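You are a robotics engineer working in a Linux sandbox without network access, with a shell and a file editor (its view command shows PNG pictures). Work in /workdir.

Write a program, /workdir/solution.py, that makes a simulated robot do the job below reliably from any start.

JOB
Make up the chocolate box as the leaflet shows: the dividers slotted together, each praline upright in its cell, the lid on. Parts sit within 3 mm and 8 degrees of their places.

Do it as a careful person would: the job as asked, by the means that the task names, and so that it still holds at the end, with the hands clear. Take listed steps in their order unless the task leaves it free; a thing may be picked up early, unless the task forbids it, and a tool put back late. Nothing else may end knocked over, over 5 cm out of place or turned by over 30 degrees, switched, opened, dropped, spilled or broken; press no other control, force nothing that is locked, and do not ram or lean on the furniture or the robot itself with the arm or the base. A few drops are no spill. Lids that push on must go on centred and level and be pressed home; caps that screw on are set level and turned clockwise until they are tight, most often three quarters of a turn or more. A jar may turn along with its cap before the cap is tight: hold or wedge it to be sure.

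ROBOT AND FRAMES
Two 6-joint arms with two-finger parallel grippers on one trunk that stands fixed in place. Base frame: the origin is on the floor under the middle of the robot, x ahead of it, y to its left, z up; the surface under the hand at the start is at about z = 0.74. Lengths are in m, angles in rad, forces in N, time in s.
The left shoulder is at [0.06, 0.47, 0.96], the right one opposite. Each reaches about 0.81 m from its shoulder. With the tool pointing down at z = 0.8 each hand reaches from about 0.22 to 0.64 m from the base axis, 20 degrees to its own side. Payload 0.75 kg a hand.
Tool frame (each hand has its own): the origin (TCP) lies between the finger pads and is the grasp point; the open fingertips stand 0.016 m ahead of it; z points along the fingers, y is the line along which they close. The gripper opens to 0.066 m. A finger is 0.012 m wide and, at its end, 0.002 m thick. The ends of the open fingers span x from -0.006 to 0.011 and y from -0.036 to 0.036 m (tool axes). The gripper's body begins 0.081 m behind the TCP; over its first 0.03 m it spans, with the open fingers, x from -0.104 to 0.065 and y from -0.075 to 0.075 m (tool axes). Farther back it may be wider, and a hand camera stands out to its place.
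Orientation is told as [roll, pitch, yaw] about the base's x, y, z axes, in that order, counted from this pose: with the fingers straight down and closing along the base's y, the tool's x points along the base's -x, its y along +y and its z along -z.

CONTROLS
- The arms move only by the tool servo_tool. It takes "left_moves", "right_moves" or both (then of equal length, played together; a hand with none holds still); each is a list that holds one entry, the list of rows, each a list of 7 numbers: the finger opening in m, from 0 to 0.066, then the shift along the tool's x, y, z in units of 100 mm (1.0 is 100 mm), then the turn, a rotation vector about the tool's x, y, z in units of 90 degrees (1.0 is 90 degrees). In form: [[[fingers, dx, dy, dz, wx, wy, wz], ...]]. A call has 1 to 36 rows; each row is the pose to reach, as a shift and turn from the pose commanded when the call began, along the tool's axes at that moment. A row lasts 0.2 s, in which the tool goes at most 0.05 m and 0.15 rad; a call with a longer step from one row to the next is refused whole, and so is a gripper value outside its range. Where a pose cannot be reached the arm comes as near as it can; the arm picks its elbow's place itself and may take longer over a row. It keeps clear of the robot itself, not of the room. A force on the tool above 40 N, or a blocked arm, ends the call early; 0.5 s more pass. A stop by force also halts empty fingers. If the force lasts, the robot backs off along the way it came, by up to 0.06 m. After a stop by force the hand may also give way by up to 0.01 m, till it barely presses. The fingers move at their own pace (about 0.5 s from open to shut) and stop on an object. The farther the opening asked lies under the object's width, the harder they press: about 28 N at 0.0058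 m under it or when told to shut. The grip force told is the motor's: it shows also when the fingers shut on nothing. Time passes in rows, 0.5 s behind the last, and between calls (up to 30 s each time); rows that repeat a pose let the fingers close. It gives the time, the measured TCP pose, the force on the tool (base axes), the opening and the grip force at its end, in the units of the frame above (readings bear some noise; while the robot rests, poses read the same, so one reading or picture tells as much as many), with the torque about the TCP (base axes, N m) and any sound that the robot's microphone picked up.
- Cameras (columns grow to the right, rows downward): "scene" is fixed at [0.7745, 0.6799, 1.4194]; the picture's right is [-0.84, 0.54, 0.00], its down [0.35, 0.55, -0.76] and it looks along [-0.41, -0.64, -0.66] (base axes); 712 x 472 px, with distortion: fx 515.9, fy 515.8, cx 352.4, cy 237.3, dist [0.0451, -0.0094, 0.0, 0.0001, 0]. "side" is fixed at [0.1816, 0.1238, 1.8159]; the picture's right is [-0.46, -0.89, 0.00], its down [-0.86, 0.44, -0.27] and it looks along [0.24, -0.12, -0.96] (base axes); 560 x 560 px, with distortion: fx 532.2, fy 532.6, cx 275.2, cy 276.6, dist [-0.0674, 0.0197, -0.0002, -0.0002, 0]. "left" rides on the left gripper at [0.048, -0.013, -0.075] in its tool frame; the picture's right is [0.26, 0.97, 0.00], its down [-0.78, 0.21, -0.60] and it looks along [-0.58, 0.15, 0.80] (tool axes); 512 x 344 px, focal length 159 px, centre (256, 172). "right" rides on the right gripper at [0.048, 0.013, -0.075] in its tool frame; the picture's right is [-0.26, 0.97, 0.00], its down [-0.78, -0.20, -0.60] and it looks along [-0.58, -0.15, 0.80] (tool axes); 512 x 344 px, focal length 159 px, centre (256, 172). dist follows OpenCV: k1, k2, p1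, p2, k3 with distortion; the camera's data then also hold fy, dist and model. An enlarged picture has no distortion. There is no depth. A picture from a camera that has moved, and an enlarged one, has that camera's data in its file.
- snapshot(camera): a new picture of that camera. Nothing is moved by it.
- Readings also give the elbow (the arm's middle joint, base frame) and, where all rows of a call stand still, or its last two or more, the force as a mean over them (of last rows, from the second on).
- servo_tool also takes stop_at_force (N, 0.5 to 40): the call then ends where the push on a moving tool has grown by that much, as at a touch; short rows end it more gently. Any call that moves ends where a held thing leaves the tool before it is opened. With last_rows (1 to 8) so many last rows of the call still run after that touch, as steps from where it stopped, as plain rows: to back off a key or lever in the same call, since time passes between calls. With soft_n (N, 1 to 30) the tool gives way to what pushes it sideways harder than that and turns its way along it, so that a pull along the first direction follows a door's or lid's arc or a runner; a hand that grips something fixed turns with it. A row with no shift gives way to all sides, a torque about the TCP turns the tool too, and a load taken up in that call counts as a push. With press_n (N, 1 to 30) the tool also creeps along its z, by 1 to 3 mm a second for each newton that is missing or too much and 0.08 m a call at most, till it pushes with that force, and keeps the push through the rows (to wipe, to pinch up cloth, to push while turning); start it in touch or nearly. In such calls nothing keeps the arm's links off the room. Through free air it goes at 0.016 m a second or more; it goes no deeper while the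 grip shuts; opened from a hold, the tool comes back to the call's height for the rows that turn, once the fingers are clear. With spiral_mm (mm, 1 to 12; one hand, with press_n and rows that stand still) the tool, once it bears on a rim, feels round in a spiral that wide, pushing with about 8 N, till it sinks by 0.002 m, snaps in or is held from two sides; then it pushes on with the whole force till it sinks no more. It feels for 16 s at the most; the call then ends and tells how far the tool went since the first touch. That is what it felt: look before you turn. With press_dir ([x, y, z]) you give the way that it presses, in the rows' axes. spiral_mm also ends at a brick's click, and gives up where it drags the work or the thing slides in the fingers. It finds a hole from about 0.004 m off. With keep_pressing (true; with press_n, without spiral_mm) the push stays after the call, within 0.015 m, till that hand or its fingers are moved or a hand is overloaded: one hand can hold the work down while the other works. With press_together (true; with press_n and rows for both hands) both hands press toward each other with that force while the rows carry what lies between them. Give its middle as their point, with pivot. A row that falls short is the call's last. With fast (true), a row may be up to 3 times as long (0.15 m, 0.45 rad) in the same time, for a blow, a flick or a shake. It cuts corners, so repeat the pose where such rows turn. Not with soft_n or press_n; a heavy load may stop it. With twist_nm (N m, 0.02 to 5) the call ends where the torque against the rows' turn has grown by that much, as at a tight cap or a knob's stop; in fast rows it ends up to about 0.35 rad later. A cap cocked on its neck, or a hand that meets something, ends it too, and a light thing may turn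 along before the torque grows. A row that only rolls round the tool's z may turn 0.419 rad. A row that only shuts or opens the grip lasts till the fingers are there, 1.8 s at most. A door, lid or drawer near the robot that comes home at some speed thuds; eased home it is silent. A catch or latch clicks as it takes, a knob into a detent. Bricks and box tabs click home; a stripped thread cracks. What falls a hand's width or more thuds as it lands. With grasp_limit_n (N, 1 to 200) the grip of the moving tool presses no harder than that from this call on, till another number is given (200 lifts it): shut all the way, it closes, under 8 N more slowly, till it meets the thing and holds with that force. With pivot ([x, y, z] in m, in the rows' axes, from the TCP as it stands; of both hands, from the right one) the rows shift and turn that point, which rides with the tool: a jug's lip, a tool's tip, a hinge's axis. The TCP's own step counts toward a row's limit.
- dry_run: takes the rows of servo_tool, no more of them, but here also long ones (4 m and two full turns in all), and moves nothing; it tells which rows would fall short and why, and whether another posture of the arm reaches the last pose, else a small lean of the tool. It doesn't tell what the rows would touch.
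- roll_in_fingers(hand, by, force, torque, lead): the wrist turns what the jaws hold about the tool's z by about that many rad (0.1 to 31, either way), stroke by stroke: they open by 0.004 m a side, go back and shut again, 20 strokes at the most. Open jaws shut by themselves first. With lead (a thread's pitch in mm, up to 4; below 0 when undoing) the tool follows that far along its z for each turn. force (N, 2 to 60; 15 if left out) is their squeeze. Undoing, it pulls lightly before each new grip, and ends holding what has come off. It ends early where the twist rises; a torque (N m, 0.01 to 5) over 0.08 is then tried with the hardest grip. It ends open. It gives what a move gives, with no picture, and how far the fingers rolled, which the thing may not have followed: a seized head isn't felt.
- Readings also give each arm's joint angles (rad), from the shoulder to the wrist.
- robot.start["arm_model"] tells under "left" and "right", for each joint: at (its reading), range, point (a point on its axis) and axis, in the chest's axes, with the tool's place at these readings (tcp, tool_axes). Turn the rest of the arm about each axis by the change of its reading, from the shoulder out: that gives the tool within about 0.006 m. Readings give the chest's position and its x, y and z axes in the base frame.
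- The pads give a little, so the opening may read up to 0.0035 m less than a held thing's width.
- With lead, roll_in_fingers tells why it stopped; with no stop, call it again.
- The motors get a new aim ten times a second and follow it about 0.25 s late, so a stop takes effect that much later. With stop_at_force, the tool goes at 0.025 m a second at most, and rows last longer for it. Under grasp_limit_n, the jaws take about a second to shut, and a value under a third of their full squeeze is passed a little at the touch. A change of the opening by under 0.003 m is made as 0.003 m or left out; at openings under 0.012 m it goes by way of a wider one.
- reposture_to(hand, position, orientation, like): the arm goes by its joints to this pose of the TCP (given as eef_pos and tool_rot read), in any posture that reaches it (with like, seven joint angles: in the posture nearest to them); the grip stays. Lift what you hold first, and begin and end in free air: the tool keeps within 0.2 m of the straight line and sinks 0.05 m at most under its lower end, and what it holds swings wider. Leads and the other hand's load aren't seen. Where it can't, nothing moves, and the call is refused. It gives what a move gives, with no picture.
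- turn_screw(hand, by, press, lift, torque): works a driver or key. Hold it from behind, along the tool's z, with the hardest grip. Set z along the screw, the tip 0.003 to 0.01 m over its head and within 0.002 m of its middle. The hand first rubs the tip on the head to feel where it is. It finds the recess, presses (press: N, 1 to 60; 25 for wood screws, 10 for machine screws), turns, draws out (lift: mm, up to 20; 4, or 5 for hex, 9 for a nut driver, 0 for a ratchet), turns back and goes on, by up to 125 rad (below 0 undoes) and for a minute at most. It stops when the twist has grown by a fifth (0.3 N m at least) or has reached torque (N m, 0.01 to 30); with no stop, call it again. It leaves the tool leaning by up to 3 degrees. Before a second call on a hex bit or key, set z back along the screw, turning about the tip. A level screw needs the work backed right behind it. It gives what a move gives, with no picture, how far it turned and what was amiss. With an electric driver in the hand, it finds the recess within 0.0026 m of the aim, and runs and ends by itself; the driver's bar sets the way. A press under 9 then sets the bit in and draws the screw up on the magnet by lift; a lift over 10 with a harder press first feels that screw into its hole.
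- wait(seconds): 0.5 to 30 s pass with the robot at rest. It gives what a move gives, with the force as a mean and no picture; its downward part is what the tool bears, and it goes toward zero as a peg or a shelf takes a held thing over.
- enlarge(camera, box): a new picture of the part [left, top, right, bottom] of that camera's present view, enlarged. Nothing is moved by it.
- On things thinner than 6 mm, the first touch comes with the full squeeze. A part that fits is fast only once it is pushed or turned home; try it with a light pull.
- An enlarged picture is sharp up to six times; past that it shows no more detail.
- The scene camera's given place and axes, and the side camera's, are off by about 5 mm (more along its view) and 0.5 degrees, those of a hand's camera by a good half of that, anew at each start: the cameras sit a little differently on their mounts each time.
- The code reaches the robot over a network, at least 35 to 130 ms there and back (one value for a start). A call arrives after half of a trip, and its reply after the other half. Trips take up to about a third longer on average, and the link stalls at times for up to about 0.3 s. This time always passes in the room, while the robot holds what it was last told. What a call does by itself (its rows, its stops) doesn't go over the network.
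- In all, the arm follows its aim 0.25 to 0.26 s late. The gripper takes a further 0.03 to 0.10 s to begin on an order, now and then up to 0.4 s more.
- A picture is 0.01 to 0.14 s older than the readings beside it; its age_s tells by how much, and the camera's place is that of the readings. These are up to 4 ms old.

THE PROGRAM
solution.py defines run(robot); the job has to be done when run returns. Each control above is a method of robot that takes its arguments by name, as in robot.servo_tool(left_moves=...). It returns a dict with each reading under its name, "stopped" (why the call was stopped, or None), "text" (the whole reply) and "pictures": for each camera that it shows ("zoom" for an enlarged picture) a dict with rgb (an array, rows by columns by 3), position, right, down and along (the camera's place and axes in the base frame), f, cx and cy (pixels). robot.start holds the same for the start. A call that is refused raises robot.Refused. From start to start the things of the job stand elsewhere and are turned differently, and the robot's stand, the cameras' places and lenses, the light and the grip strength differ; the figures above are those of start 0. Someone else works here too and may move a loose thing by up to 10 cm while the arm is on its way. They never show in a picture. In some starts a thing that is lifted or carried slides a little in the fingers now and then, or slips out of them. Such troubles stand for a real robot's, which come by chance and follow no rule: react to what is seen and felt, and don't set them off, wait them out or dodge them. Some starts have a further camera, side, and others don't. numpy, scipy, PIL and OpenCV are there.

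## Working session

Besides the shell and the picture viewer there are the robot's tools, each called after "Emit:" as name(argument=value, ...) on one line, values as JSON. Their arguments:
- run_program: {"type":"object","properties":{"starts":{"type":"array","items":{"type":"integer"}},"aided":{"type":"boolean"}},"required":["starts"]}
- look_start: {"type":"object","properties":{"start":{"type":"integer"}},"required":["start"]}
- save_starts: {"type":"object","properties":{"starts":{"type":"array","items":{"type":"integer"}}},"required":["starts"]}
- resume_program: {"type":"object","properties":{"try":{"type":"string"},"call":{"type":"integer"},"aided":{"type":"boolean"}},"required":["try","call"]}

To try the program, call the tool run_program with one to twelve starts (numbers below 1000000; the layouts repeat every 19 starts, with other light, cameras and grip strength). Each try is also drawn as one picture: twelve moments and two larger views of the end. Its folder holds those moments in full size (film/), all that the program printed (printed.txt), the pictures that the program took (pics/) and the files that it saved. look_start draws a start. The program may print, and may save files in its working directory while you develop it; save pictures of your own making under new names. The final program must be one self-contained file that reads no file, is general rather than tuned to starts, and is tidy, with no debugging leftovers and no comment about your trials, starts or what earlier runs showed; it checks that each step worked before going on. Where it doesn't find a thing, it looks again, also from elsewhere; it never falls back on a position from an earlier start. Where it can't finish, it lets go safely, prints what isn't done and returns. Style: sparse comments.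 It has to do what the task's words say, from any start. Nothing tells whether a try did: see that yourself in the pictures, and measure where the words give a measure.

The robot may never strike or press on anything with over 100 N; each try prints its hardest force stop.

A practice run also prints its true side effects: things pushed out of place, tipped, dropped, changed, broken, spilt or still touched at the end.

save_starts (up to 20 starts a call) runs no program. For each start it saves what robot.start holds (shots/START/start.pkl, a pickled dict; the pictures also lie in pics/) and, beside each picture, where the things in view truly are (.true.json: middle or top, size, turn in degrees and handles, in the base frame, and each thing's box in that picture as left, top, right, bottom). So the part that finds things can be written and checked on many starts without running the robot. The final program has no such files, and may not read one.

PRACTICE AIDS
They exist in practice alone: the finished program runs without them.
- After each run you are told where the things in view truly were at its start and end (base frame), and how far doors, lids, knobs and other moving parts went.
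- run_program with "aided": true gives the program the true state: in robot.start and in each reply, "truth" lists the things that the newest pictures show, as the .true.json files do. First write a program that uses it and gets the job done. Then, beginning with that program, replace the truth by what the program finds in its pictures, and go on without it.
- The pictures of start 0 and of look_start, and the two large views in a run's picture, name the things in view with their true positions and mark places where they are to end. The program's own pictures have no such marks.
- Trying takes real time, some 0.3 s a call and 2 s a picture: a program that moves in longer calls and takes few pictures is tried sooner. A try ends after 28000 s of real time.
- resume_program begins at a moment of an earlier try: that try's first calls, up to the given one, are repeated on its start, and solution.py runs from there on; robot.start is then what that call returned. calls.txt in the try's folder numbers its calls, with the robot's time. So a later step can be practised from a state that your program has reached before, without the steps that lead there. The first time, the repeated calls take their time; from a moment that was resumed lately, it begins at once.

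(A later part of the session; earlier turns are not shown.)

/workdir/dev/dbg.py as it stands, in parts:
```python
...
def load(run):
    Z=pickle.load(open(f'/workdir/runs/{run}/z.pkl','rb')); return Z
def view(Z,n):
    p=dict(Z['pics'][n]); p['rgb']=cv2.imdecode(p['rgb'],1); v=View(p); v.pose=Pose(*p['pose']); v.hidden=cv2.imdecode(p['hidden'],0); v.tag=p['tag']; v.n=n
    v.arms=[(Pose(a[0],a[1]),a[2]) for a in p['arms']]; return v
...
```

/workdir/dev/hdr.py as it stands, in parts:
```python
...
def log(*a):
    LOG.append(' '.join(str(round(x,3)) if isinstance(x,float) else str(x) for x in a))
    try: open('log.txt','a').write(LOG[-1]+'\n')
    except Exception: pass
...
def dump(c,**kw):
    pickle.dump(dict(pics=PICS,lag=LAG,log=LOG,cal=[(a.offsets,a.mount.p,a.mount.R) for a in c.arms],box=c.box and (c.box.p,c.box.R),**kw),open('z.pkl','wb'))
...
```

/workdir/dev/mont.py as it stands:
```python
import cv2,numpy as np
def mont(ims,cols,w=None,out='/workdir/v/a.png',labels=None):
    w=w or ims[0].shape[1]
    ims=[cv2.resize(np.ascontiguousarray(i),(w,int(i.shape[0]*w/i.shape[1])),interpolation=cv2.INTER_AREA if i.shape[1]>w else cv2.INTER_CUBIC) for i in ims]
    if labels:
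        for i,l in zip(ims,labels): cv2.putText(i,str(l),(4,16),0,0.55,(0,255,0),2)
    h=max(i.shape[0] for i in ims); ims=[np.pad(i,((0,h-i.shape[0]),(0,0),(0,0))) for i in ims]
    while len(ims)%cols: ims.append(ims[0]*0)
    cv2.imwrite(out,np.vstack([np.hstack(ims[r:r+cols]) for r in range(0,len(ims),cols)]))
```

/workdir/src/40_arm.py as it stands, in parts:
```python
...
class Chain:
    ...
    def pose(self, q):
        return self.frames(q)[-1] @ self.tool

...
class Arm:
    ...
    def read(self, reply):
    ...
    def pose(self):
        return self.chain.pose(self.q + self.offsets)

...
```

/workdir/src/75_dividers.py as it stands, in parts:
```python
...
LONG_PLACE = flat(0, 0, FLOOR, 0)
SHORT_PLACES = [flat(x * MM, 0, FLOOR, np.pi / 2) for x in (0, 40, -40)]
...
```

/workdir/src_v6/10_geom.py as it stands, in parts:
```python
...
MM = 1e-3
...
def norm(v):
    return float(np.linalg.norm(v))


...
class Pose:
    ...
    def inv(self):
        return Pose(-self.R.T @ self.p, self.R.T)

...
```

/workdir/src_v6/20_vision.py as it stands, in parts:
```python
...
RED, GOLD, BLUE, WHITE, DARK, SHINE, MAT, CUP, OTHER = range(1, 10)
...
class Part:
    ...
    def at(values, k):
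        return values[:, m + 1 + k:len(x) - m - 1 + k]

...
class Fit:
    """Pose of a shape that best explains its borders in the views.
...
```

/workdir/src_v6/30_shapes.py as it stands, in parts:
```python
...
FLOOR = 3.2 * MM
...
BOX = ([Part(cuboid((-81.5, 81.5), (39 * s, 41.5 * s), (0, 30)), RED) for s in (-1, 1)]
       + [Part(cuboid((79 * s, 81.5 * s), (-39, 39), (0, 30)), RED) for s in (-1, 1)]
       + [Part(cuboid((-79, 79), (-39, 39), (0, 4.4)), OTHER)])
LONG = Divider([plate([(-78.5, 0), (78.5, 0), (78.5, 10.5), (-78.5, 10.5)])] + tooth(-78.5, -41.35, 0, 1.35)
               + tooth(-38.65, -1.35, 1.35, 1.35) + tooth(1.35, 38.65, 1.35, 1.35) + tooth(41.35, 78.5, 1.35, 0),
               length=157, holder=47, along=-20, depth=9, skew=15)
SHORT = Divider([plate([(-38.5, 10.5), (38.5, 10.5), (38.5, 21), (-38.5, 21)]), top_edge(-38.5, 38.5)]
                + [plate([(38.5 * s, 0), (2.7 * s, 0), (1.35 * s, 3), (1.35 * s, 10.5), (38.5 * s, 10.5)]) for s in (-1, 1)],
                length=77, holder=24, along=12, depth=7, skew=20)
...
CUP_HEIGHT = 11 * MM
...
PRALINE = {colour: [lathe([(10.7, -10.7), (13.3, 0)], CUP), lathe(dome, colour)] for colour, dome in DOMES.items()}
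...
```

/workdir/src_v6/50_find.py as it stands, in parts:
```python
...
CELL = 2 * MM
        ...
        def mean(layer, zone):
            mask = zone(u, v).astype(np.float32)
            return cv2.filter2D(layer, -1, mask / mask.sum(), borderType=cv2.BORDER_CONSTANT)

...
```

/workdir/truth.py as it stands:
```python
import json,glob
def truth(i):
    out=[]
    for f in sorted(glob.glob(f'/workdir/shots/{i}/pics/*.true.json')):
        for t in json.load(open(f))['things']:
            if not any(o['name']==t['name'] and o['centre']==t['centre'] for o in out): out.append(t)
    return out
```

```bash
cd /workdir/dev; cat > n2.py <<'E'
import sys,glob,re,numpy as np
np.set_printoptions(precision=1,suppress=True,linewidth=200)
num=lambda l:[float(x) for x in re.findall(r'-?\d+\.?\d*(?:e-?\d+)?',l)]
N=[];E=[]
for d in sorted(glob.glob(f'/workdir/runs/{sys.argv[1]}_*')):
    L=open(d+'/log.txt').read().splitlines(); last={}; at=[]
    for l in L:
        if l.startswith(' CELL'):
            v=num(l); key=tuple(v[3:5]); seen=np.array(v[5:7]); true=np.array(v[10:12]) if 'TRUE' in l else seen*np.nan
            E.append([v[0],*(seen-true),v[8]])
            if key in last and 'n' in last[key]:
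                n=last[key]['n']; a=np.radians(n[6]); o=np.array([np.cos(a),np.sin(a)]); c=np.array([-o[1],o[0]]); A=np.array(last[key]['at'])
                wall=(np.abs(np.array(key)+o*20)>[75,35]).any()
                N.append([n[0],wall,last[key]['seen']@o,seen@o,true@o,(seen-last[key]['seen'])@c,n[11],A[1,3]-18,A[1,2]-6,A[2,2]-6])
                if abs(seen@o)>1.8 or abs(N[-1][5])>1.3 or A[1,2]>7.6: print(d[-3:],key,np.array(N[-1]),'shorts',v[13:])
            last[key]=dict(true=true,seen=seen,share=v[8])
        if l.startswith('  nudge at'): at.append(num(l)[:4])
        if l.startswith('  NUDGE'): v=num(l); last[tuple(v[1:3])].update(n=v,at=at); at=[]
    print(d[-3:],'END',np.array([np.hypot(*x['true']) for x in last.values()]),np.array([np.hypot(*x['seen']) for x in last.values()]),'rounds',sum(l.startswith(' CELL') for l in L)//8,'squared',sum('squared' in l for l in L),'stops',sum(l.startswith('STOP') for l in L))
N=np.array(N);E=np.array(E); np.set_printoptions(precision=2)
print('colour wall before after true cross handend lateral dz dz')
for c in(1,2,3,4): m=N[N[:,0]==c]; print(len(m),m.mean(0),'sd',m.std(0)[2:])
for c in (1,2,3,4): e=E[(E[:,0]==c)]; print(c,len(e),'sd',e[:,1:3].std(0),'max',np.abs(e[:,1:3]).max(0),'share',np.percentile(e[:,3],[0,5,50]))
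E
python3 n2.py 032
```

```text
109 (-60.0, -20.0) [ 4.   0.   4.1  3.1  2.9  0.3  0.8 46.   0.6  1. ] shorts [0.0, 0.0, 0.0]
109 (-20.0, -20.0) [ 3.   0.   2.2 -3.2 -3.  -0.2  0.8 46.  -0.4 -0.7] shorts [0.0, 0.0, 0.0]
109 (-60.0, -20.0) [ 4.   0.   3.1  2.7  1.9  0.1  1.3 46.  -0.4  0.3] shorts [0.0, 0.0, 0.0]
109 (20.0, 20.0) [ 4.   1.   2.8  2.3  2.   0.3  0.7 46.  -0.   0.7] shorts [0.0, 0.0, 0.0]
109 END [1.4 2.3 2.2 1.3 2.4 1.5 2.2 0.8] [0.9 1.8 1.5 1.7 1.7 1.9 1.9 0.9] rounds 5 squared 0 stops 0
110 (-20.0, -20.0) [ 3.   0.   3.5 -2.3 -0.8 -0.   0.6 46.  -0.8 -0.4] shorts [0.0, 0.0, 0.0]
110 (-60.0, -20.0) [ 4.   1.   2.5  0.  -0.2  0.1  1.3 46.  10.6  0.8] shorts [0.0, 0.0, 0.0]
110 (60.0, 20.0) [ 3.   0.   4.8 -2.7 -1.4 -0.6  1.1 46.  -0.8  0.3] shorts [0.0, 0.0, 0.0]
110 (-20.0, 20.0) [ 2.   0.   2.1  2.1  2.3 -0.1  2.4 46.   4.2  3.9] shorts [0.0, 0.0, 0.0]
110 (20.0, -20.0) [ 2.   0.   2.5  2.5  2.7 -0.1  4.1 46.   4.4  4.1] shorts [0.0, 2.0, -1.0]
110 (-20.0, 20.0) [ 2.   0.   2.1  1.9  1.5  0.   3.6 46.   4.4  4.4] shorts [0.0, 2.0, -1.0]
110 (-60.0, 20.0) [ 1.   1.   3.5  2.2  1.8 -0.4  0.5 46.  -0.4  0.9] shorts [0.0, 2.0, -1.0]
110 (-60.0, -20.0) [ 4.   1.   2.7  2.5  1.2 -0.2  0.8 46.   0.7  0.8] shorts [0.0, 2.0, -1.0]
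110 END [1.1 3.  0.9 1.2 3.  1.9 1.8 2.2] [1.8 2.7 2.2 2.6 2.4 1.8 2.4 2.3] rounds 4 squared 0 stops 0
111 (20.0, -20.0) [ 2.   0.   4.5 -0.5 -1.   1.5  0.3 46.  -0.8 -0.3] shorts [0.0, 0.0, 0.0]
111 (-60.0, -20.0) [ 4.   1.   2.1  2.2  2.9  0.2  1.1 46.  -0.2 -0.5] shorts [0.0, 0.0, 0.0]
111 (60.0, 20.0) [ 3.   0.   3.1  2.9  3.1  0.   4.6 46.   3.4  3.3] shorts [0.0, 0.0, 0.0]
111 (-20.0, 20.0) [ 2.   0.   4.1  0.6  1.   1.6  1.4 46.   0.3 -0.4] shorts [0.0, 0.0, 0.0]
111 (-60.0, -20.0) [ 4.   1.   2.2  1.2  1.   1.2  1.3 46.   9.9  0.1] shorts [0.0, 0.0, 0.0]
111 (-20.0, 20.0) [ 2.   0.   2.8  0.9  1.  -0.7  0.4 46.   2.8  2.4] shorts [0.0, 0.0, 0.0]
111 (60.0, 20.0) [ 3.   1.   2.7 -1.9 -3.   0.1  1.  46.  -1.  -0.6] shorts [0.0, 0.0, 0.0]
111 END [2.  1.  3.  1.4 3.  1.4 1.4 1.4] [2.5 1.1 1.6 1.1 2.  1.1 1.6 1. ] rounds 4 squared 0 stops 0
112 (-20.0, -20.0) [ 3.   1.   2.3  2.1  2.   0.4  1.4 46.  -0.7  0.8] shorts [0.0, 0.0, 0.0]
112 (-60.0, -20.0) [ 4.   0.   4.   2.   1.2  0.5  1.3 46.  -1.  -0.1] shorts [0.0, 0.0, 0.0]
112 (60.0, 20.0) [ 3.   0.   2.2 -2.4 -2.1  0.6  0.2 46.   0.1  0.3] shorts [0.0, 0.0, 0.0]
112 (-60.0, 20.0) [ 1.   1.   2.1 -0.3  0.4  0.   1.4 46.   9.1  0.9] shorts [0.0, 0.0, 1.0]
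112 END [2.1 0.9 0.9 1.7 0.8 2.3 1.9 1.6] [2.  1.1 1.9 2.5 0.6 1.9 1.4 1.2] rounds 3 squared 0 stops 0
113 (-60.0, -20.0) [ 4.   1.   2.4 -0.1  0.2 -0.1  0.5 46.   9.6  0.8] shorts [0.0, 0.0, 0.0]
113 END [1.6 0.6 0.9 1.6 2.2 1.4 1.9 1.2] [1.1 0.5 0.7 2.2 0.8 1.8 1.8 0.9] rounds 3 squared 0 stops 1
114 (-20.0, -20.0) [ 3.   0.   5.   3.   2.9 -0.2  1.7 46.   3.8  1.6] shorts [0.0, 0.0, 1.0]
114 (-60.0, -20.0) [ 4.   1.   5.5  1.8  0.9 -0.9  1.2 46.  -0.3 -0. ] shorts [0.0, 0.0, 1.0]
114 (-20.0, 20.0) [ 2.   0.   3.2 -0.1 -0.9 -0.2  0.8 46.   4.2 -0.4] shorts [0.0, 0.0, 1.0]
114 (-20.0, -20.0) [ 3.   0.   3.   0.4  1.   0.3  0.9 46.   3.8  1.2] shorts [0.0, 0.0, 1.0]
114 END [1.3 0.  2.2 2.2 3.2 2.2 2.  1.3] [0.1 0.3 1.4 1.8 1.8 1.5 1.5 1.2] rounds 3 squared 0 stops 0
colour wall before after true cross handend lateral dz dz
11 [ 1.    0.55  2.87  0.31  0.12 -0.09  0.76 46.    0.66  0.29] sd [0.66 0.99 1.2  0.35 0.4  0.   2.71 0.53]
17 [ 2.    0.06  2.99  0.49  0.51  0.05  1.31 46.    1.19  0.76] sd [0.82 1.11 1.28 0.69 1.05 0.   1.93 1.72]
19 [ 3.    0.37  3.05 -0.11 -0.15  0.06  1.04 46.    0.3   0.4 ] sd [0.9  1.74 1.75 0.41 0.93 0.   1.53 0.91]
21 [ 4.    0.48  3.08  1.45  1.27  0.07  1.03 46.    1.47  0.32] sd [0.86 0.83 0.74 0.47 0.28 0.   3.54 0.53]
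1 44 sd [0.43 0.56] max [0.97 1.28] share [0.48 0.51 0.64]
2 44 sd [0.55 0.4 ] max [1.25 0.89] share [0.31 0.36 0.51]
3 44 sd [0.59 0.89] max [1.66 2.12] share [0.38 0.43 0.53]
4 44 sd [0.38 0.55] max [0.93 1.35] share [0.38 0.39 0.56]
```

```bash
cd /workdir/dev; cat > n3.py <<'E'
from dbg import *
import re
from multiprocessing import Pool
num=lambda l:[float(x) for x in re.findall(r'-?\d+\.?\d*(?:e-?\d+)?',l)]
DIV=[(LONG,LONG_PLACE)]+[(SHORT,p) for p in SHORT_PLACES]
def one(run):
    Z=load(run); out=[]; L=[num(l) for l in Z['log'] if l.startswith(' CELL')]
    for k in list(range(0,len(L),8))[::2]:
        G=L[k:k+8]; V=[view(Z,int(n)) for n in G[0][1:3]]
        d=Z['pics'][V[0].n]['drawn'][0]; box=Pose(*d['items'][0][1:]); V[1].pose=Pose(*Z['pics'][V[1].n]['drawn'][-1]['pose'])
        C=[(int(g[0]),Pose([g[3]*MM,g[4]*MM,FLOOR+CUP_HEIGHT])) for g in G]
        for g,(c,pl) in zip(G,C):
            if g[12]>5: continue
            oth=[(BOX,box)]+[(s,box@p) for s,p in DIV]+[(PRALINE[kk],box@p) for kk,p in C if p is not pl]; r={}
            for name,vs,st,sz in(('now',V,[CUP,c],.3),('left',V[:1],[CUP,c],.3),('right',V[1:],[CUP,c],.3),('freez',V,[CUP,c],1.5),('dome',V,[c],1.5),('leftdome',V[:1],[c],.3)):
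                f=Fit(vs,PRALINE[c],box@pl,st,(4*MM,4*MM,sz*MM,.01,.01,1e-3),(6,3,1.5,1),others=oth)
                r[name]=np.r_[(box.inv@f.pose.p-pl.p)*1e3-[*g[10:12],0],f.share]
            eye=box.inv@V[1].pose.p-pl.p; eye[2]=0
            out.append((run,k,c,pl.p,eye/norm(eye),r))
    return out
if __name__=='__main__':
    if len(sys.argv)>1:
        O=sum(Pool(2).map(one,[d.split('/')[-1] for r in sys.argv[1:] for d in sorted(glob.glob(f'/workdir/runs/{r}_*'))]),[]); pickle.dump(O,open('/tmp/n3.pkl','wb'))
    O=pickle.load(open('/tmp/n3.pkl','rb'))
    for name in O[0][5]:
        for c in(1,2,3,4):
            A=np.array([[o[5][name][:3]@o[4],np.cross(o[4],o[5][name][:3])[2],*o[5][name][2:]] for o in O if o[2]==c]); print(name,c,len(A),'mean',A.mean(0),'sd',A.std(0)[:3],'max',np.abs(A[:,:2]).max(0),'minshare',A[:,3].min().round(2))
E
time python3 n3.py 031 032
```

```text
now 1 54 mean [ 0.09 -0.01 -0.11  0.66] sd [0.45 0.43 0.16] max [1.03 1.14] minshare 0.48
now 2 54 mean [-0.69 -1.32 -0.01  0.49] sd [4.63 6.41 0.15] max [28.31 37.98] minshare 0.02
now 3 54 mean [-0.08 -0.05 -0.03  0.53] sd [0.78 0.73 0.13] max [1.89 1.86] minshare 0.38
now 4 54 mean [ 0.13 -0.19  0.01  0.55] sd [0.7  0.88 0.17] max [3.52 4.98] minshare 0.18
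left 1 54 mean [-0.36 -0.39  0.02  0.68] sd [0.98 0.76 0.02] max [2.92 2.17] minshare 0.46
left 2 54 mean [-0.76 -1.42 -0.    0.47] sd [4.52 6.77 0.03] max [26.45 41.96] minshare 0.0
left 3 54 mean [-0.22 -0.1   0.03  0.53] sd [0.78 0.77 0.02] max [1.85 1.8 ] minshare 0.38
left 4 54 mean [ 0.19 -0.13  0.02  0.47] sd [0.91 0.8  0.02] max [4.13 4.66] minshare 0.21
right 1 54 mean [ 0.43 -0.01  0.    0.61] sd [1.64 0.61 0.02] max [5.13 1.8 ] minshare 0.0
right 2 54 mean [-0.42 -1.31  0.01  0.53] sd [3.74 6.26 0.03] max [23.96 34.77] minshare 0.0
right 3 54 mean [ 0.17 -0.01 -0.    0.56] sd [1.1  0.9  0.02] max [5.3  3.25] minshare 0.0
right 4 54 mean [ 0.13 -0.21  0.04  0.75] sd [0.7  0.91 0.03] max [1.78 5.04] minshare 0.17
freez 1 54 mean [-0.02 -0.03 -0.17  0.66] sd [0.66 0.44 0.9 ] max [2.05 1.23] minshare 0.48
freez 2 54 mean [-0.7  -1.34 -0.11  0.49] sd [4.67 6.47 0.59] max [28.66 38.07] minshare 0.03
freez 3 54 mean [-0.11 -0.06 -0.03  0.54] sd [0.81 0.74 0.52] max [1.91 1.85] minshare 0.41
freez 4 54 mean [ 0.23 -0.21  0.11  0.55] sd [0.84 0.96 0.55] max [4.05 5.62] minshare 0.24
dome 1 54 mean [-0.07 -0.13 -0.23  0.66] sd [0.95 0.5  1.15] max [2.19 1.56] minshare 0.48
dome 2 54 mean [-0.32 -1.32  0.    0.72] sd [3.2  6.15 0.79] max [18.73 35.49] minshare 0.0
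dome 3 54 mean [-0.46 -0.27 -0.45  0.57] sd [1.03 1.06 0.48] max [2.73 3.18] minshare 0.45
dome 4 54 mean [ 0.17 -0.15  0.1   0.88] sd [0.64 0.88 0.39] max [2.42 5.6 ] minshare 0.3
leftdome 1 54 mean [-0.49 -0.77  0.02  0.68] sd [1.29 0.89 0.02] max [2.94 2.59] minshare 0.4
leftdome 2 54 mean [-0.54 -1.4   0.    0.78] sd [3.77 6.23 0.02] max [23.96 35.49] minshare 0.0
leftdome 3 54 mean [-0.54 -0.43 -0.    0.52] sd [1.11 1.2  0.01] max [2.78 3.29] minshare 0.35
leftdome 4 54 mean [ 0.28 -0.16  0.02  0.88] sd [1.49 1.4  0.02] max [10.05  8.53] minshare 0.2
real	0m31.736s
user	0m59.794s
sys	0m0.382s
```

```bash
cd /workdir && ls && wc -l src/*.py && cat src/80_pralines.py
```

```text
build.py
dev
pics
runs
shots
solution.py
src
src_v1
src_v2
src_v3
src_v4
src_v5
src_v6
start0
truth.py
v
    94 src/10_geom.py
   205 src/20_vision.py
    90 src/30_shapes.py
   248 src/40_arm.py
   146 src/50_find.py
    84 src/55_pralines_seen.py
   186 src/60_cell.py
   286 src/70_table.py
   265 src/75_dividers.py
   352 src/80_pralines.py
   156 src/85_lid.py
    64 src/90_run.py
  2176 total
# ---------------------------------------------------------------- pralines

FAR_ROW, NEAR_ROW = (RED, GOLD, BLUE, WHITE), (BLUE, WHITE, GOLD, RED)
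GENTLE = 4
PACKING_DEPTH, TURNING_DEPTH = -1 * MM, 4 * MM
YAWS = np.arange(0, 360, 7.5) * DEG
UPRIGHT = 14 * DEG
IN_CELL = (4 * MM, 4 * MM, 0.3 * MM, 0.01, 0.01, 1e-3)


def around(centre, R, depth):
    """Tool pose whose fingertips reach depth past the centre."""
    return Pose(centre - R @ (PAD - [0, 0, depth]), R)


def cell_clearance(place, points):
    """How far the lowest of these points (box axes) stays above what surrounds a cell; the short dividers turn at a touch."""
    inside = (np.abs(points[:, :2] - place.p[:2]) < np.array([16.5, 18]) * MM).all(1)
    over_wall = (np.abs(points[:, :2]) > np.array([78, 38]) * MM).any(1)
    return (points[:, 2] - np.where(over_wall, RIM, np.where(inside, FLOOR, FLOOR + DIVIDER_HEIGHT))).min()


class PralineWork:
    """The right hand finds the pralines, stands fallen ones up and sets them in their cells."""

    def __init__(self, table):
        self.table, self.arm = table, table.right
        self.loose, self.held, self.errand, self.lost_at, self.delivered = [], None, None, None, False
        self.grips = 0

    # ------------------------------------------------------------ looking

    def examine(self, point):
        table, arm = self.table, self.arm
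        table.chart()
        poses = [table.viewpoint(arm, point, 0.17, side, slant) for side, slant in ((0, 0), (0.8, 0.4), (-0.8, 0.4), (0.4, 0.4), (-0.4, 0.4), (0, 0.5))]
        poses = [pose for pose in poses if pose and table.clearance(pose, WIDE) > 0.02]

        def worth(pair):
            a, b = ((pose @ arm.mount).p - point for pose in pair)
            return min(norm(a / norm(a) - b / norm(b)), 0.6) - 1.5 * (norm(a) + norm(b))

        arm.opening = WIDE
        views = [table.zoom(arm, [point], 0.03) for pose in max(combinations(poses, 2), key=worth, default=poses) if table.visit(arm, pose)]
        if not views:
            log('no view of',point*1e3)  #DBG
            return None
        sweet = Praline(views, point)
        log('examine',[v.n for v in views],(point*1e3).round(),sweet.colour,sweet.pose.p*1e3,round(sweet.pose.tilt/DEG),round(sweet.quality,2),round(sweet.fit.share,2)); [keep(v,[(PRALINE[sweet.colour],sweet.pose)],[sweet.fit]) for v in views]  #DBG
        return sweet if sweet.real and abs(sweet.pose.p[2] - TABLE - 0.014) < 0.012 else None

    def note(self, sweet):
        if sweet and all(norm(sweet.pose.p - other.pose.p) > 0.015 for other in self.loose):
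            self.loose.append(sweet)
        self.table.sweets = [each.pose.p for each in self.loose]

    def forget(self, sweet):
        self.loose = [each for each in self.loose if each is not sweet]
        self.note(None)

    def collect(self, points, tried):
        """Examines these places until all pralines are known; tells whether they are."""
        missing = 8 - sum(shape in PRALINE.values() for shape, _ in self.table.packed)
        for point in points:
            known = [(sweet.pose.p, 0.018) for sweet in self.loose] + [(other, 0.01) for other in tried]
            if len(self.loose) < missing and all(norm((point - other)[:2]) > near for other, near in known):
                tried.append(point)
                self.note(self.examine(point))
        return len(self.loose) >= missing

    def search(self, near=None):
        table, arm, tried = self.table, self.arm, []
        arm.opening, self.lost_at = WIDE, None
        near = arm.chain.shoulder[:2] + [0.38, 0.25] if near is None else near[:2]
        for views in table.searches(arm, np.r_[near, TABLE]):
            table.box = table.box_in(views) or table.box
            if self.collect(table.sweets_in(views), tried):
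                return True
        return False

    def take_stock(self):
        if not self.collect(list(self.table.sweets), []):
            self.search()

    # ------------------------------------------------------------ taking

    def holds(self):
        return self.arm.opening == 0 and 0.018 < self.arm.gap < 0.031

    def close_on(self, pose, tool):
        arm = self.arm
        arm.opening = 0.038
        arm.line(tool + UP * 0.02, tool + UP * 0.012, step=0.008)
        arm.line(tool, step=0.006)
        arm.trim(tool, PAD, (1.2, 1.2, 0.9), 12)
        self.held = Pose(arm.pose.inv @ pose.p * [1, 0, 1], arm.pose.R.T @ pose.R)
        arm.grip(0, grasp_limit_n=GENTLE)
        self.grips += 1
        log('  gripped',round(arm.gap*1e3,1),self.held.p*1e3,arm.reply[arm.side+'_grip_force'])  #DBG
        if not self.holds():
            arm.grip(0.038)
            arm.line(arm.pose + UP * 0.03)

    def take(self, sweet, R, depth, errand):
        """Lifts a praline off the table; errand is what is to be done with it."""
        table, arm, centre = self.table, self.arm, sweet.pose.p
        self.forget(sweet)
        arm.opening, self.lost_at, self.errand = 0.05, centre, errand
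        table.travel(arm, around(centre, R, depth) + UP * 0.035)
        view = table.zoom(arm, [centre], 0.028)
        seen = Praline([view], centre, [sweet.colour], [sweet.pose.R[:, 2]], 2 * MM)
        log('take',sweet.colour,view.n,(seen.pose.p-centre)*1e3,round(seen.pose.tilt/DEG),round(seen.quality,2),round(seen.fit.share,2)); keep(view,[(PRALINE[sweet.colour],seen.pose)],[seen.fit])  #DBG
        if seen.real:
            ray = seen.pose.p - view.pose.p
            centre = seen.pose.p + ray * 0.75 * (centre - seen.pose.p)[2] / ray[2]
            self.close_on(Pose(centre, sweet.pose.R), around(centre, R, depth))
        if self.holds():
            arm.line(arm.pose + UP * 0.012, arm.pose + UP * 0.045, step=0.012)

    def can_work(self, tool):
        return self.table.clearance(tool, 0.04) > 1.5 * MM and self.arm.can(tool, 0.59) and self.arm.can(tool + UP * 0.045, 0.59)

    def awkwardness(self, tool):
        arm = self.arm
        return (max(arm.stretch(tool) - 0.55, 0) / 0.025) ** 2 + 0.3 * wrap(heading(tool.R[:, 1]) - np.pi / 2 - arm.bearing(tool.p)) ** 2

    # ------------------------------------------------------------ standing up

    def stand_up(self, sweet):
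        """Takes a praline to a free spot, as near to upright as one turn of the wrist allows."""
        axis, options = sweet.pose.R[:, 2], []
        for yaw in YAWS:
            for lean in np.r_[-40:30:10, 30:56:5] * DEG:
                R = pointing_down(yaw, lean)
                cost = 6 * (R[:, 1] @ axis) ** 2 + self.awkwardness(around(sweet.pose.p, R, TURNING_DEPTH)) + lean ** 2
                for end in np.arange(-40, 46, 5) * DEG:
                    left = np.arccos(np.clip((pointing_down(yaw, end) @ R.T @ axis)[2], -1, 1))
                    options.append((cost + 8 * left + end ** 2, yaw, lean, end))
        self.table.chart(sweet.pose.p)
        can_take = cache(lambda yaw, lean: self.can_work(around(sweet.pose.p, pointing_down(yaw, lean), TURNING_DEPTH)))
        spot = cache(self.free_spot)
        for _, yaw, lean, end in sorted(options):
            if can_take(yaw, lean) and spot(end):
                log('stand_up',round(sweet.pose.tilt/DEG),(np.array([yaw,lean,end])/DEG).round(),spot(end)[0]*1e3)  #DBG
                return self.take(sweet, pointing_down(yaw, lean), TURNING_DEPTH, partial(self.set_down, sweet.colour, *spot(end)))
        return self.stand_up(self.in_the_way(sweet))

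    def in_the_way(self, sweet):
        """The praline that lies where the leaning hand has to be."""
        to_sweet = sweet.pose.p - self.arm.chain.shoulder
        hand = sweet.pose.p - about_z(heading(to_sweet)) @ [0.08, 0, 0]
        nearer = [each for each in self.loose if norm(each.pose.p - self.arm.chain.shoulder) < norm(to_sweet) and norm(each.pose.p - hand) < 0.1]
        if not nearer:
            raise Trouble("a praline is out of reach")
        return min(nearer, key=lambda each: norm(each.pose.p - hand))

    def free_spot(self, lean):
        """A point on open ground, and tool axes with this lean that reach it."""
        for point in self.table.open_ground(self.arm):
            tools = [around(point + UP * 0.014, pointing_down(yaw, lean), TURNING_DEPTH) for yaw in YAWS[::2]]
            for tool in sorted(tools, key=self.awkwardness)[:12]:
                if self.can_work(tool):
                    return point, tool.R
        return None

    def set_down(self, colour, point, R):
        arm = self.arm
        lower = -corners(PRALINE[colour], Pose(R=R @ self.held.R))[:, 2].min()
        tool = Pose(point + UP * (lower + 2 * MM) - R @ self.held.p, R)
        arm.carry(tool + UP * 0.05)
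        arm.line(tool, step=0.008)
        arm.trim(tool, PAD, (9, 9, 1.5), 4)
        arm.grip(0.04)
        arm.line(arm.pose + UP * 0.04)
        sweet = self.examine(point + UP * CUP_HEIGHT)
        if sweet and sweet.pose.tilt < 30 * DEG:
            sweet.pose = Pose(sweet.pose.p)
        self.note(sweet)
        self.lost_at, self.grips = None if sweet else point, 0

    # ------------------------------------------------------------ packing

    def cells(self):
        """Colours and places in the leaflet's order, as seen from the robot."""
        leftward = 1 if self.table.box.R[1, 0] > 0 else -1
        return [(colour, Pose([leftward * (0.06 - 0.04 * k), leftward * side * 0.02, FLOOR + CUP_HEIGHT]))
                for side, row in ((-1, FAR_ROW), (1, NEAR_ROW)) for k, colour in enumerate(row)]

    def lowering(self, place, tool, gap=0.025):
        """The tool raised till its slightly opened fingers clear the cell, and by how much; leaning, it wanders more."""
        spare = 0.5 * MM + 4 * MM * norm(tool.R[:2, 2])
        rise = max(0, spare - cell_clearance(place, (self.table.box.inv @ tool) @ finger_points(max(gap, 0.025) + 0.0035)))
        return tool + UP * rise, rise

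    def plan(self, sweet, place):
        """Cost and tool axes for taking and for setting down, with the same lean."""
        table, options = self.table, []
        table.chart(sweet.pose.p)
        for lean in np.arange(0, 41, 5) * DEG:
            ends = [self.lowering(place, around(table.box @ place.p, pointing_down(yaw, lean), PACKING_DEPTH)) for yaw in table.box.yaw + YAWS[::2]]
            ends = sorted([(self.awkwardness(tool) + fall / (4 * MM), tool) for tool, fall in ends], key=lambda each: each[0])
            starts = sorted([around(sweet.pose.p, pointing_down(yaw, lean), PACKING_DEPTH) for yaw in YAWS[::2]], key=self.awkwardness)
            end = next((each for each in ends[:8] if self.arm.can(each[1], 0.595) and self.arm.can(each[1] + UP * 0.045, 0.595)), None)
            start = next((tool for tool in starts[:14] if self.can_work(tool)), None)
            if start and end:
                options.append((end[0] + 0.5 * self.awkwardness(start) + 5 * lean ** 2, start.R, end[1].R))
        return min(options, key=lambda option: option[0], default=None)

    def pack(self, colour, place):
        self.delivered, self.grips = False, 0
        for _ in range(40):
            try:
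                if self.holds():
                    self.errand()
                elif self.delivered:
                    if self.settle(colour, place):
                        return self.table.packed.append((PRALINE[colour], place))
                elif self.lost_at is not None:
                    self.search(self.lost_at)
                else:
                    self.fetch(colour, place)
            except Stopped:
                self.lost_at = self.arm.pose.p
        raise Trouble("a praline could not be set in its cell")

    def fetch(self, colour, place):
        fitting = [sweet for sweet in self.loose if sweet.colour == colour and sweet.pose.tilt < UPRIGHT]
        tipped = [sweet for sweet in self.loose if sweet.pose.tilt >= UPRIGHT]
        if not fitting and tipped:
            return self.stand_up(min(tipped, key=lambda each: (each.colour != colour, each.pose.tilt)))
        if not fitting:
            self.loose = []
            if not self.search() and all(sweet.colour != colour for sweet in self.loose):
                raise Trouble("a praline is not found")
            return None
        sweet = min(fitting, key=lambda each: norm(each.pose.p - self.arm.chain.shoulder))
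        sweet.pose = Pose(sweet.pose.p)
        plan = self.plan(sweet, place)
        if plan is None or plan[0] > 12 and norm(sweet.pose.p - self.arm.chain.shoulder) > 0.65:
            return self.stand_up(sweet)
        log('PACK',colour,place.p*1e3,round(plan[0],1),[(np.array([heading(R[:,1])-np.pi/2-self.table.box.yaw,np.arccos(-R[2,2])])/DEG).round() for R in plan[1:]])  #DBG
        return self.take(sweet, plan[1], PACKING_DEPTH + min(self.grips, 3) * MM, partial(self.put, colour, place, plan[2]))

    def see_box(self, arm, things=()):
        table = self.table
        fit = table.track_box(table.zoom(arm, corners(BOX, table.box)), things)
        if fit.share > 0.5:
            table.box = fit.pose
        return fit.share > 0.5

    def put(self, colour, place, R):
        table, arm = self.table, self.arm
        arm.carry(Pose(table.box @ place.p + UP * 0.045 - R @ self.held.p, R))
        guess = along_axis(arm.pose @ self.held.p, arm.pose.R @ self.held.R[:, 2])
        if not self.see_box(arm, [(PRALINE[colour], guess)]):
            table.chart()
            point = next(table.open_ground(arm))
            self.errand = partial(self.set_down, colour, point, pointing_down(arm.bearing(point), np.arccos(-R[2, 2])))
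            self.errand()
            return table.bring_box(arm)
        view = table.zoom(arm, [guess.p], 0.016)
        fit = Fit.best([view], PRALINE[colour], [guess, guess + UP * -0.004], [CUP, colour], (1.5 * MM,) * 3 + (0.06, 0.06, 1e-3), (5, 2.5, 1.5, 1))
        log('  in hand',view.n,round(arm.gap*1e3,1),self.held.p*1e3,arm.pose.inv@fit.pose.p*1e3,round(fit.pose.tilt/DEG),round(fit.share,2)); keep(view,[(PRALINE[colour],fit.pose)],[fit])  #DBG
        if fit.share > 0.4:
            self.held.p = arm.pose.inv @ fit.pose.p * [1, 0.5, 1]
        return self.release(place, R)

    def release(self, place, R):
        table, arm = self.table, self.arm
        at = self.held.p - [0.4 * MM, 0, 0]
        tool, fall = self.lowering(place, Pose(table.box @ place.p + UP * 1.5 * MM - R @ at, R), arm.gap)
        self.delivered = True
        for attempt in range(3):
            if attempt:
                arm.line(arm.pose + UP * 0.03, step=0.008)
                arm.anchor()
            goal = tool + UP * (0.5 + attempt) * MM
            arm.line(goal + UP * 0.012, step=0.008)
            arm.trim(goal + UP * 0.012, at, (1, 1, 2), 6)
            arm.line(goal, step=0.004)
            if arm.trim(goal, at, (0.6, 0.6, 1), 12):
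                break
        log('  release',round(fall*1e3+1.5,1),(table.box.inv@(arm.pose@at)-place.p)*1e3,arm.force)  #DBG
        arm.relax(arm.gap + 0.0032)
        log('  opened',round(arm.gap*1e3,1),(table.box.inv@(arm.pose@at)-place.p)*1e3)  #DBG
        arm.line(arm.pose + UP * 0.02, step=0.007)
        arm.opening = WIDE
        arm.line(arm.pose + UP * 0.03)

    def in_cell(self, views, colour, place):
        box = self.table.box
        others = [(BOX, box)] + [(shape, box @ at) for shape, at in self.table.packed if norm(at.p - place.p) > MM]
        return Fit(views, PRALINE[colour], box @ place, [CUP, colour], IN_CELL, (6, 3, 1.5, 1), others=others)

    def locate(self, colour, place):
        """Where the praline stands in its cell, or None."""
        table, arm = self.table, self.arm
        for side in (None, 0, 0.7, -0.7):
            if side is not None:
                arm.opening = WIDE
                table.visit(arm, table.viewpoint(arm, table.box @ place.p, 0.16, side))
            if not self.see_box(arm):
                table.find_box(arm)
                continue
            view = table.zoom(arm, [table.box @ place.p], 0.02)
            fit = self.in_cell([view], colour, place)
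            log('  LANDED',colour,view.n,(table.box.inv@fit.pose.p-place.p)*1e3,round(fit.share,2),fit.count,true_miss(table,colour,place)); keep(view,[(PRALINE[colour],fit.pose)],[fit])  #DBG
            if fit.share > 0.3:
                return fit.pose
        return None

    def settle(self, colour, place):
        """Tells whether the praline stands in its cell."""
        pose = self.locate(colour, place)
        self.delivered, self.lost_at = False, None if pose else self.table.box.p
        return pose is not None

    # ------------------------------------------------------------ centring, with the left hand

    def off_centre(self, tolerance):
        """Colours, places and misses of the pralines that stand off the middle of their cells."""
        table = self.table
        views = table.overlook(lambda: [table.viewpoint(table.left, table.box.p + UP * RIM, 0.21, side, ahead=0.25) for side in (0, 0.4, -0.4)])
        fits = [(colour, place, self.in_cell(views, colour, place)) for colour, place in self.cells()]
        misses = [(colour, place, (table.box.inv @ fit.pose.p - place.p) * [1, 1, 0]) for colour, place, fit in fits if fit.share > 0.25]
        for c,p,f in fits: log(' CELL',c,views[0].n,views[1].n,p.p[:2]*1e3,(table.box.inv@f.pose.p-p.p)*1e3,round(f.share,2),f.count,true_miss(table,c,p)); [keep(v,[(PRALINE[c],f.pose)],[f]) for v in views]  #DBG
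        return [each for each in misses if norm(each[2]) > tolerance]

    def nudge(self, colour, place, miss):
        """Pushes a praline inward with the back of one finger; the hand leans so that the other stays above the box."""
        table, arm = self.table, self.table.left
        out = np.sign(miss) * (np.abs(miss) == np.abs(miss).max())
        foot = place.p + miss - out * (miss @ out)
        top = RIM if (np.abs(foot + out * 0.02)[:2] > [0.075, 0.035]).any() else FLOOR + DIVIDER_HEIGHT
        touching = max(radius + 1.5 + 0.72 * (height - 6) for radius, height in DOMES[colour] if height > 6)
        ways = [(turn(np.cross(out, UP) * 12 * DEG) @ pointing_down(heading(out) + side * np.pi / 2), PAD + [0, side * WIDE / 2, 0]) for side in (-1, 1)]

        def tool(distance, height):
            return table.box @ Pose(foot + (out * distance + UP * height) * MM - R @ tip, R)

        R, tip = max(ways, key=lambda way: (arm.can(table.box @ Pose(foot - way[0] @ way[1], way[0]), 0.6),
                                            (table.box.R @ way[0])[:, 0] @ (arm.chain.shoulder - table.box.p)))
        table.travel(arm, tool(18, 45))
        if not self.see_box(arm):
            return
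        for pose, within, tries in ((tool(18, (top - place.p[2]) / MM + 3), 0.5, 12), (tool(18, 6), 1, 3), (tool(touching + 0.8, 6), 0.6, 6)):
            arm.line(pose, step=0.004)
            arm.trim(pose, tip, (within, within, 1), tries)
            log('  nudge at',(table.box.inv@(arm.pose@tip)-foot)*1e3,[((table.box.inv@(arm.pose@tip)-foot)@out*1e3).round(1)],((arm.pose@tip-pose@tip)*1e3)[1:],arm.force)  #DBG
        log('  NUDGE',colour,place.p[:2]*1e3,miss*1e3,round(heading(out)/DEG),round(touching,1),0,0,0,((table.box.inv@(arm.pose@tip)-foot)@out*1e3-touching).round(1),0)  #DBG
        arm.line(tool(touching + 2, 14), tool(touching + 2, 50), step=0.008)
```

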